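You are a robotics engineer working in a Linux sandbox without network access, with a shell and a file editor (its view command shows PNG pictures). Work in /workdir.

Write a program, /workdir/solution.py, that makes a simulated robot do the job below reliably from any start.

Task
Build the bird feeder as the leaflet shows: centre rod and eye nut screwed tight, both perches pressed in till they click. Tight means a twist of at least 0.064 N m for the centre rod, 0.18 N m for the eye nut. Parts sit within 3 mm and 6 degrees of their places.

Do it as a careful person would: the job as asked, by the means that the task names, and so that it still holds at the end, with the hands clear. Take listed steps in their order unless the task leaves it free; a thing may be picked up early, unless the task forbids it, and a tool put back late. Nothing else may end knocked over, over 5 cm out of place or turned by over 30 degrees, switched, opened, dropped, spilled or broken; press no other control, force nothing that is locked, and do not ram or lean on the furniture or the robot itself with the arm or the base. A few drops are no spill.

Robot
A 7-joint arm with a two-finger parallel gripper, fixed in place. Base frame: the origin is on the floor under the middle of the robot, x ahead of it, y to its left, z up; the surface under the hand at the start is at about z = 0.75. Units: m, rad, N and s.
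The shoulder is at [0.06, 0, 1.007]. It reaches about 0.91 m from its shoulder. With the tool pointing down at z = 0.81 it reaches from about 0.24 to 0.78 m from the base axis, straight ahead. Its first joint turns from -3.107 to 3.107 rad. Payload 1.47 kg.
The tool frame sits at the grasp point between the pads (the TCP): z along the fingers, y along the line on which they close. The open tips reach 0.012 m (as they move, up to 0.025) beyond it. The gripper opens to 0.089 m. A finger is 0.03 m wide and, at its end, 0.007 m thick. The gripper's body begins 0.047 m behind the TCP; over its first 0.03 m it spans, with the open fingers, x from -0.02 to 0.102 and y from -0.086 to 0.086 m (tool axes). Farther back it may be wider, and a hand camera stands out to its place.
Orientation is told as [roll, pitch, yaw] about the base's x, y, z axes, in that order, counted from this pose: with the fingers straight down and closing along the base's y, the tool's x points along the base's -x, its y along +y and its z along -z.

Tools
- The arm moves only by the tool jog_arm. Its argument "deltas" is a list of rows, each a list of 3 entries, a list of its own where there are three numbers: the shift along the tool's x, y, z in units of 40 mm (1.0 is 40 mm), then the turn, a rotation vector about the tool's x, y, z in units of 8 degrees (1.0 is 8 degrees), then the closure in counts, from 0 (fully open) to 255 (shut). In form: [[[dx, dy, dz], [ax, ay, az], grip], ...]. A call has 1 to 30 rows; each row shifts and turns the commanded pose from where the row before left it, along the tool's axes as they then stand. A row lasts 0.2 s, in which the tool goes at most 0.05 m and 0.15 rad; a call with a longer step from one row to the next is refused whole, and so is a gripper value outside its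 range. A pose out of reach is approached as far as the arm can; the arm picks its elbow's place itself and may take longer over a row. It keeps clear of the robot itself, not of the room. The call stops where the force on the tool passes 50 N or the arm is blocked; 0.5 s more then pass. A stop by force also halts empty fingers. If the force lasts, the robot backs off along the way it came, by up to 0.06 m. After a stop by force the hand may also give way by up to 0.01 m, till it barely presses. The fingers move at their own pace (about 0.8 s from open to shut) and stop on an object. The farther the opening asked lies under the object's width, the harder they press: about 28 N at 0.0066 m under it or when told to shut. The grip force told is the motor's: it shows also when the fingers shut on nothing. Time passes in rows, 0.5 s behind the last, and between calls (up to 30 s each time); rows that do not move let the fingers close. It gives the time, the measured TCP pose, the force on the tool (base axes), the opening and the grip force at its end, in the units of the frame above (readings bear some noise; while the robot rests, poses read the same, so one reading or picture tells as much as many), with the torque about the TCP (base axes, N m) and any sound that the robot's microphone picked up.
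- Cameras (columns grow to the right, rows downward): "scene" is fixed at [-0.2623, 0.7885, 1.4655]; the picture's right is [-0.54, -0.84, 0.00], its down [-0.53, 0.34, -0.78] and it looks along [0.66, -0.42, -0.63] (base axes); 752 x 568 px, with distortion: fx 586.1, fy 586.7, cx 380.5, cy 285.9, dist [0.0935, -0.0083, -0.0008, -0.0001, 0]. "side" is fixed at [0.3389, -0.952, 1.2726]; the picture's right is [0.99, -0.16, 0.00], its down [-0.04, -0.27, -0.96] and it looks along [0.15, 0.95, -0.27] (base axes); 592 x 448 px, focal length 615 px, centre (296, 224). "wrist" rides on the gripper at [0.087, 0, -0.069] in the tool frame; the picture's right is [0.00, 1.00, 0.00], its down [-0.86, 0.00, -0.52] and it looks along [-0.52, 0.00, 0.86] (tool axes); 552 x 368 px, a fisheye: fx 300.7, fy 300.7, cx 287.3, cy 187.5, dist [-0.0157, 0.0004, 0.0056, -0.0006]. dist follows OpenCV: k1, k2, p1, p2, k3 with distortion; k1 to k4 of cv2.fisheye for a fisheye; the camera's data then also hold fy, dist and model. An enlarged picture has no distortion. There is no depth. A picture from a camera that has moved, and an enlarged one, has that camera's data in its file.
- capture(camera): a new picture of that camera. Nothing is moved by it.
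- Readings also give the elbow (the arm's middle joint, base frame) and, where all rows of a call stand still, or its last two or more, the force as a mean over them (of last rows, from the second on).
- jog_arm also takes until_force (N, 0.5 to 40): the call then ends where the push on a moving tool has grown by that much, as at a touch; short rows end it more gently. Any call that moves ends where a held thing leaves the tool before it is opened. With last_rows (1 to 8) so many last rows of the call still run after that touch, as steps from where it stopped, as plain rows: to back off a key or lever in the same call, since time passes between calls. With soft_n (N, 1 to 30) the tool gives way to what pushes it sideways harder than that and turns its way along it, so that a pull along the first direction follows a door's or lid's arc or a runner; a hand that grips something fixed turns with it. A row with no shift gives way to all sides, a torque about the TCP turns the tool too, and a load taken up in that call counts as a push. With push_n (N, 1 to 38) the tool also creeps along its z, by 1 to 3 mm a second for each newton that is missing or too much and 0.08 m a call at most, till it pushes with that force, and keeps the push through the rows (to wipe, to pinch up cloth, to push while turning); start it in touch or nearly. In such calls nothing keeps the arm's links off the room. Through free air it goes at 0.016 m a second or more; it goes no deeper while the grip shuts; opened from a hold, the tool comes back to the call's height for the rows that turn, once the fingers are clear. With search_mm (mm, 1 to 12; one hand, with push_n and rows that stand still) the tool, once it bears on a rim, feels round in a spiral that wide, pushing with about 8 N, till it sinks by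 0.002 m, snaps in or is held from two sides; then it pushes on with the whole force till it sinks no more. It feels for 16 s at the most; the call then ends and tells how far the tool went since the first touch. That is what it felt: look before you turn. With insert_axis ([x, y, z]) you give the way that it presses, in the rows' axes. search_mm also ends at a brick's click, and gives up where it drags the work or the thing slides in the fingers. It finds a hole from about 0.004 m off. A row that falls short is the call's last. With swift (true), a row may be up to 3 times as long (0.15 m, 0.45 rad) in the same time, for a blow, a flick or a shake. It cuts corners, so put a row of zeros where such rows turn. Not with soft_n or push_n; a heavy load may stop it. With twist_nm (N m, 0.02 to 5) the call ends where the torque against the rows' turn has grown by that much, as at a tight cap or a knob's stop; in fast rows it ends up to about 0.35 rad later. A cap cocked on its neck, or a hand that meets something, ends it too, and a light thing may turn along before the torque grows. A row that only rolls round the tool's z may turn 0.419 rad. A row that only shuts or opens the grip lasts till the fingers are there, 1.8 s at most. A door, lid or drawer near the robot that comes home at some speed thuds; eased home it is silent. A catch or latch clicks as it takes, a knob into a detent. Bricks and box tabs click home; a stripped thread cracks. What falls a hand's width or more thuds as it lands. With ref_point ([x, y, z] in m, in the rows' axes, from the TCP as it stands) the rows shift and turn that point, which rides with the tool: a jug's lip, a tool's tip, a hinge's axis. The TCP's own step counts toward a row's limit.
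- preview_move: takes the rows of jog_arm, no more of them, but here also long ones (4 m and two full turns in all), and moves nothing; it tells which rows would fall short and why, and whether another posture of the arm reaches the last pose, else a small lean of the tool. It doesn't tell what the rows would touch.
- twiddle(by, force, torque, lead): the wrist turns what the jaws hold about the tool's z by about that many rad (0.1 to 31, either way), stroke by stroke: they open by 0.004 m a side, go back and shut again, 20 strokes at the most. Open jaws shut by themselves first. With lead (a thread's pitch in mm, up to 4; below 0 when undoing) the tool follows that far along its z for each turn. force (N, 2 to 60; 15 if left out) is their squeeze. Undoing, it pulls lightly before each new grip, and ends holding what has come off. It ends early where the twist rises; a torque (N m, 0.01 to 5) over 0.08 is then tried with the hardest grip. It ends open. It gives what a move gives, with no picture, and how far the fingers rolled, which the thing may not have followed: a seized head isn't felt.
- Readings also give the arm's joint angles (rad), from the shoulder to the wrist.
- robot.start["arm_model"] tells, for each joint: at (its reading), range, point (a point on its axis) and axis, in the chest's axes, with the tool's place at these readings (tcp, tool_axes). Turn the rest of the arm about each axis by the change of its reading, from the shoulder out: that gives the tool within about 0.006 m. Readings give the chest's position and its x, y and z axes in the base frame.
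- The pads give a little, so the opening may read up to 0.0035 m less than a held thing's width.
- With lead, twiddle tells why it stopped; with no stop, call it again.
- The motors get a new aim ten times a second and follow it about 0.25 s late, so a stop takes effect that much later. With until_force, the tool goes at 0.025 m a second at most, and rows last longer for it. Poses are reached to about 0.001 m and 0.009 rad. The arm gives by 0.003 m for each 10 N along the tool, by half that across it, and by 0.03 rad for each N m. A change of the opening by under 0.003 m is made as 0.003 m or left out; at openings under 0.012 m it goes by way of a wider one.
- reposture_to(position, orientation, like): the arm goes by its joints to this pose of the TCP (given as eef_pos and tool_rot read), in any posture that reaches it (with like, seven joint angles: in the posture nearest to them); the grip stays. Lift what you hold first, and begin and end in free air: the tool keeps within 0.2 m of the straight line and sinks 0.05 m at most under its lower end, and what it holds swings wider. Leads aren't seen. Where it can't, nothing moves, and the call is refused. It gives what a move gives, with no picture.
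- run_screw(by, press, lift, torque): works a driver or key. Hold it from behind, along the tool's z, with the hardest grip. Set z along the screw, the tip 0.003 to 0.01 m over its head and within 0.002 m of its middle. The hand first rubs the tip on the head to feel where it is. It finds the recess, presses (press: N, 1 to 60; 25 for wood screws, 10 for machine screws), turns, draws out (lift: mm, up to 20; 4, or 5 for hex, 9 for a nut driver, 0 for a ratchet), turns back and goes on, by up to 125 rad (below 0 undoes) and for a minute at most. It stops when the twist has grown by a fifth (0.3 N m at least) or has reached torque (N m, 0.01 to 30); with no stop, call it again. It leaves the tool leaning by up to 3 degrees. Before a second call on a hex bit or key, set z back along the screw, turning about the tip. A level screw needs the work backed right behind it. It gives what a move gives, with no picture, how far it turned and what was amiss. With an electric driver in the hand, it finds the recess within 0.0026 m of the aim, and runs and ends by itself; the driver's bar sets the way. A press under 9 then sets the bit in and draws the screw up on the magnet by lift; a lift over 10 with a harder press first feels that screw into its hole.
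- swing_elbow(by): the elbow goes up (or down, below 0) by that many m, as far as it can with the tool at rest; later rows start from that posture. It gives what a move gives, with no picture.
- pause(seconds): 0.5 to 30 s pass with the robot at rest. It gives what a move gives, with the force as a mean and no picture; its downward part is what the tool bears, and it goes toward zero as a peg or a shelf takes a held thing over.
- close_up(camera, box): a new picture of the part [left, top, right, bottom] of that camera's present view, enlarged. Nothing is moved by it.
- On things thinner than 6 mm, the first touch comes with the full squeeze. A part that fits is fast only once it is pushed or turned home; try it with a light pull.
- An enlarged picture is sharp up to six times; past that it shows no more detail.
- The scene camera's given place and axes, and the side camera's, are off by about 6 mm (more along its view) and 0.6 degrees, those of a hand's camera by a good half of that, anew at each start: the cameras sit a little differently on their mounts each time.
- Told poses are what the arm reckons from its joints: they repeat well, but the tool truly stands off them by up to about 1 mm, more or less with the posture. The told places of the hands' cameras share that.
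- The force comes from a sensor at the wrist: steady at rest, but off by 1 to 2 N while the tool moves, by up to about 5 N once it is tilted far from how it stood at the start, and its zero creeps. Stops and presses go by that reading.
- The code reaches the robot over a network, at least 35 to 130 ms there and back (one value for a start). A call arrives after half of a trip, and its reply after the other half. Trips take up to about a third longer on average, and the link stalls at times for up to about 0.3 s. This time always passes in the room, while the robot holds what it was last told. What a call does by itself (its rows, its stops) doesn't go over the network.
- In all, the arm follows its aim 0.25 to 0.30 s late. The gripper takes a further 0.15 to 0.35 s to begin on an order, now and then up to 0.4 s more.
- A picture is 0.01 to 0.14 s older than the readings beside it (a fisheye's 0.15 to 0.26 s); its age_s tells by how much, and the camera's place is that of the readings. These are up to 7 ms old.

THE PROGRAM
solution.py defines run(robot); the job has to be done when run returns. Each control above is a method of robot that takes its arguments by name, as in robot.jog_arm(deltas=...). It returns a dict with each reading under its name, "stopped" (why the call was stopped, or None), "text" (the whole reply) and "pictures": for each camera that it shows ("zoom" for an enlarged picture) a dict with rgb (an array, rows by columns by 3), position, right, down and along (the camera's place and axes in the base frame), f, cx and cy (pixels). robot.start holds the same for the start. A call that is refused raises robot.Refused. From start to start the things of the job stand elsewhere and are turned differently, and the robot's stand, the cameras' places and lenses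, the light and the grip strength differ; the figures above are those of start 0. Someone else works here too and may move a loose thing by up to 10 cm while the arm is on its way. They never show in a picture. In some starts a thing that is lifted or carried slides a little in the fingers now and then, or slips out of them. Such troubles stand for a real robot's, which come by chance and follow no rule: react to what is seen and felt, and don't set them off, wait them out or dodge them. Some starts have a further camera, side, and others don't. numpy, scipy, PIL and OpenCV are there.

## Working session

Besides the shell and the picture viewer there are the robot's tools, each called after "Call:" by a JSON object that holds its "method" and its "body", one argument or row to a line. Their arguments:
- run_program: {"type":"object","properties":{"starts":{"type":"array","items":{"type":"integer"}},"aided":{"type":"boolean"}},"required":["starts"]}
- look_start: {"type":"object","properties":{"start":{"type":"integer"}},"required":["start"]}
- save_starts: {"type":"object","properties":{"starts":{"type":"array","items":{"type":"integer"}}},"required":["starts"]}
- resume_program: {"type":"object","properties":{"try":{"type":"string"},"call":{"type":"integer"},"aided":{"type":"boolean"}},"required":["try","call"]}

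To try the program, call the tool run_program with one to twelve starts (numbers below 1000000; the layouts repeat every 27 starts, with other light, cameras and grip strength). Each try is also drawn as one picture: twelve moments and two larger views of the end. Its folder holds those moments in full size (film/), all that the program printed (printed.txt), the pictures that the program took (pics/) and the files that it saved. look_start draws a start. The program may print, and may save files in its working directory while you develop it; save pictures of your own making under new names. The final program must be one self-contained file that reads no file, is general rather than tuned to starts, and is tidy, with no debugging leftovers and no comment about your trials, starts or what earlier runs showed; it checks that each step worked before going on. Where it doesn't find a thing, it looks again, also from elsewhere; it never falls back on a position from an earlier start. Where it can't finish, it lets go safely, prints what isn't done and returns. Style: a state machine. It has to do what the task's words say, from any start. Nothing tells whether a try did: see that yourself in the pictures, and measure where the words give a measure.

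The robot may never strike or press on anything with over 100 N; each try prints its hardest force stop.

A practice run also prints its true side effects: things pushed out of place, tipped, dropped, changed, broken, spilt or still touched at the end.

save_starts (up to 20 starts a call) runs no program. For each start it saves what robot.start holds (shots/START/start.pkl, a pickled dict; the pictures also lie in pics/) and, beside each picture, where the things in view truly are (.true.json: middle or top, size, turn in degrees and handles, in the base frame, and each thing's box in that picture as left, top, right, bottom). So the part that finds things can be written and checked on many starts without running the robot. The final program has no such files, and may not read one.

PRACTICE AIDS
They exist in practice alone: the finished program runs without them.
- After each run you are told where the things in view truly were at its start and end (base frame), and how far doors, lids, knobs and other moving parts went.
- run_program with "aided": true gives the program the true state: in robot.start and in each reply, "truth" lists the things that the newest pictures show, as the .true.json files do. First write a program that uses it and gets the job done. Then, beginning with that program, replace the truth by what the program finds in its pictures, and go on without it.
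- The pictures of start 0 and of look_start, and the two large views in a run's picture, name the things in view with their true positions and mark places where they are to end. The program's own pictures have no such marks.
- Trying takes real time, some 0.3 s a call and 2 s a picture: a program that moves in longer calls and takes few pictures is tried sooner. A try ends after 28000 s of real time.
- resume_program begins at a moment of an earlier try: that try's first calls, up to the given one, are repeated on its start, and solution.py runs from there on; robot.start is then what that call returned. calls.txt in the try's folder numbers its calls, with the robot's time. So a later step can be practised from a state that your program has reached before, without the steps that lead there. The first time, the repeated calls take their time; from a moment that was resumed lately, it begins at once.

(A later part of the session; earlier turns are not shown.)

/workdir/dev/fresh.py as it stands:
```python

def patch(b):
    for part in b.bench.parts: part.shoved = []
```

Call:
{"method": "resume_program", "body": {
  "try": "034_start2714",
  "call": 489
}}

```text
start 2714: the program ran to its end; ended at 1011 s after 110 calls; force stops 0; side effects: none; picture: runs/052_start2714/film.png
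truly, at the start (base frame, m): seed wedge middle [0.281, 0.624, 0.78], turned 37.0 degrees; gable wall middle [0.124, 0.654, 0.82], turned -45.0 degrees; clear pane middle [0.218, 0.692, 0.796], turned -45.0 degrees; trough board middle [0.484, 0.117, 0.78], turned -45.0 degrees; seed cup middle [0.254, 0.256, 0.766], turned -43.0 degrees; gable wall middle [0.18, 0.597, 0.82], turned 135.0 degrees; clear pane middle [0.246, 0.72, 0.796], turned -45.0 degrees; trough board middle [0.513, 0.145, 0.78], turned -45.0 degrees; seed cup middle [0.332, 0.234, 0.778], turned 94.0 degrees; feeder roof middle [0.624, 0.323, 0.79], turned -138.0 degrees; centre rod middle [0.17, 0.474, 0.835], turned -45.0 degrees; perch middle [0.555, 0.173, 0.775], turned -45.0 degrees; perch middle [0.581, 0.199, 0.775], turned -45.0 degrees; eye nut middle [0.192, 0.341, 0.763], turned -5.0 degrees; feeder floor middle [0.368, 0.424, 0.778], turned -45.0 degrees; feeder project board middle [0.364, 0.421, 0.764], turned -45.0 degrees
truly, at the end (base frame, m): seed wedge middle [0.368, 0.424, 0.786], turned -45.0 degrees; gable wall middle [0.328, 0.463, 0.822], turned -45.0 degrees; clear pane middle [0.392, 0.447, 0.824], turned -45.0 degrees; trough board middle [0.484, 0.117, 0.78], turned -45.0 degrees; seed cup middle [0.254, 0.256, 0.766], turned -43.0 degrees; gable wall middle [0.407, 0.384, 0.822], turned 135.0 degrees; clear pane middle [0.343, 0.4, 0.824], turned -45.0 degrees; trough board middle [0.513, 0.145, 0.78], turned -45.0 degrees; seed cup middle [0.332, 0.234, 0.778], turned 94.0 degrees; feeder roof middle [0.624, 0.323, 0.79], turned -138.0 degrees; centre rod middle [0.368, 0.424, 0.842], turned -150.0 degrees; perch middle [0.555, 0.173, 0.775], turned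 -45.0 degrees; perch middle [0.581, 0.199, 0.775], turned -45.0 degrees; eye nut middle [0.191, 0.341, 0.762], turned -3.0 degrees; feeder floor middle [0.368, 0.424, 0.778], turned -45.0 degrees; feeder project board middle [0.364, 0.421, 0.764], turned -45.0 degrees
```

```bash
cd /workdir/runs/052_start2714; grep -vE "carry|recover|line_up|choose|in hand|floor|hover" trace.txt | cut -c1-150
```

```text
    [489] t=823 take second pane
    [489] t=823 shove second pane
    NOTE shove True [84.88 84.83 -0.05] [-0.  0. -1.] [-248.33   65.28   18.24]
    touched stopped in row 19: the force on the tool changed by as much as was asked; the commanded pose now lies on the row's line, as far along as t
    dragged [-2.5 -0.1  3.2] [ 83.12  84.36 -14.92] None
    [499] t=853 locate second pane
    close [(616, 0.63, 0.74), (593, 0.61, 0.74), (592, 0.6, 0.74)]
    moved [ -15.29    9.81   79.97   -0.57 -176.27   34.32] 
    [509] t=874 take second pane
    plan 19.28 False True 60 [18.   1.1 30. ] [-0.87 -0.5   0.  ] 0.00 [ 0.  1. -0.] [ 0.99 -0.1   0.  ]
    gap 60.00 [ 0.1  -0.79  0.89] [-1.92 -0.32  0.6   0.05  0.05  0.05] None
    [519] t=902 lift second pane
    [532] t=916 set_down second pane
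    poke 2.17 [-0.77  1.56  0.16  0.05 -3.85 -0.27] [ 0.3 -0.4  0.7] 60.00 stopped in row 18: t
    righted 0.0 0.42 [ 0.03  0.89  0.3   0.08 -0.23  0.23] [ 0.1 -0.2  0.5] 60.00 stopped in row 6: th
    [537] t=927 locate second pane
    seen at 0.72 0.87 [-0.13 -2.29 -0.11 -0.    0.01  2.59]
    moved [-0.53  0.19 -0.56  0.    0.02  2.6 ] 
    [546] t=946 take second pane
    plan 5.33 True False 3 [14  0 45] [-0.59  0.   -0.81] 0.00 [ 0.95  0.3  -0.  ] [ 0. -0.  1.]
    gap 2.90 [ 0.08 -0.34  0.37] [ 0.58  0.26 -0.04 -0.04  0.18 -0.27] None
    [553] t=960 lift second pane
    [566] t=973 measure second pane
    NOTE mended True [ -0.62 -34.32  31.9 ]
    [581] t=989 slide_in second pane
    lengthwise 0.98 [ 0.36 -0.39  0.65 -0.25 -0.05  0.16]
    down -0.43 [-0.12 -0.09 -0.43  0.04  0.03  0.  ] [-0.3 -0.5  1.6] 2.90 
    [591] t=1002 release second pane
    [593] t=1005 check second pane
    check 3 0.90 292.00 [ 0.   -1.64  1.59  0.41  0.39  0.05] 
    [599] t=1010 check_walls second pane
    walls [0.9, -0.3]
    end 1010.20
```

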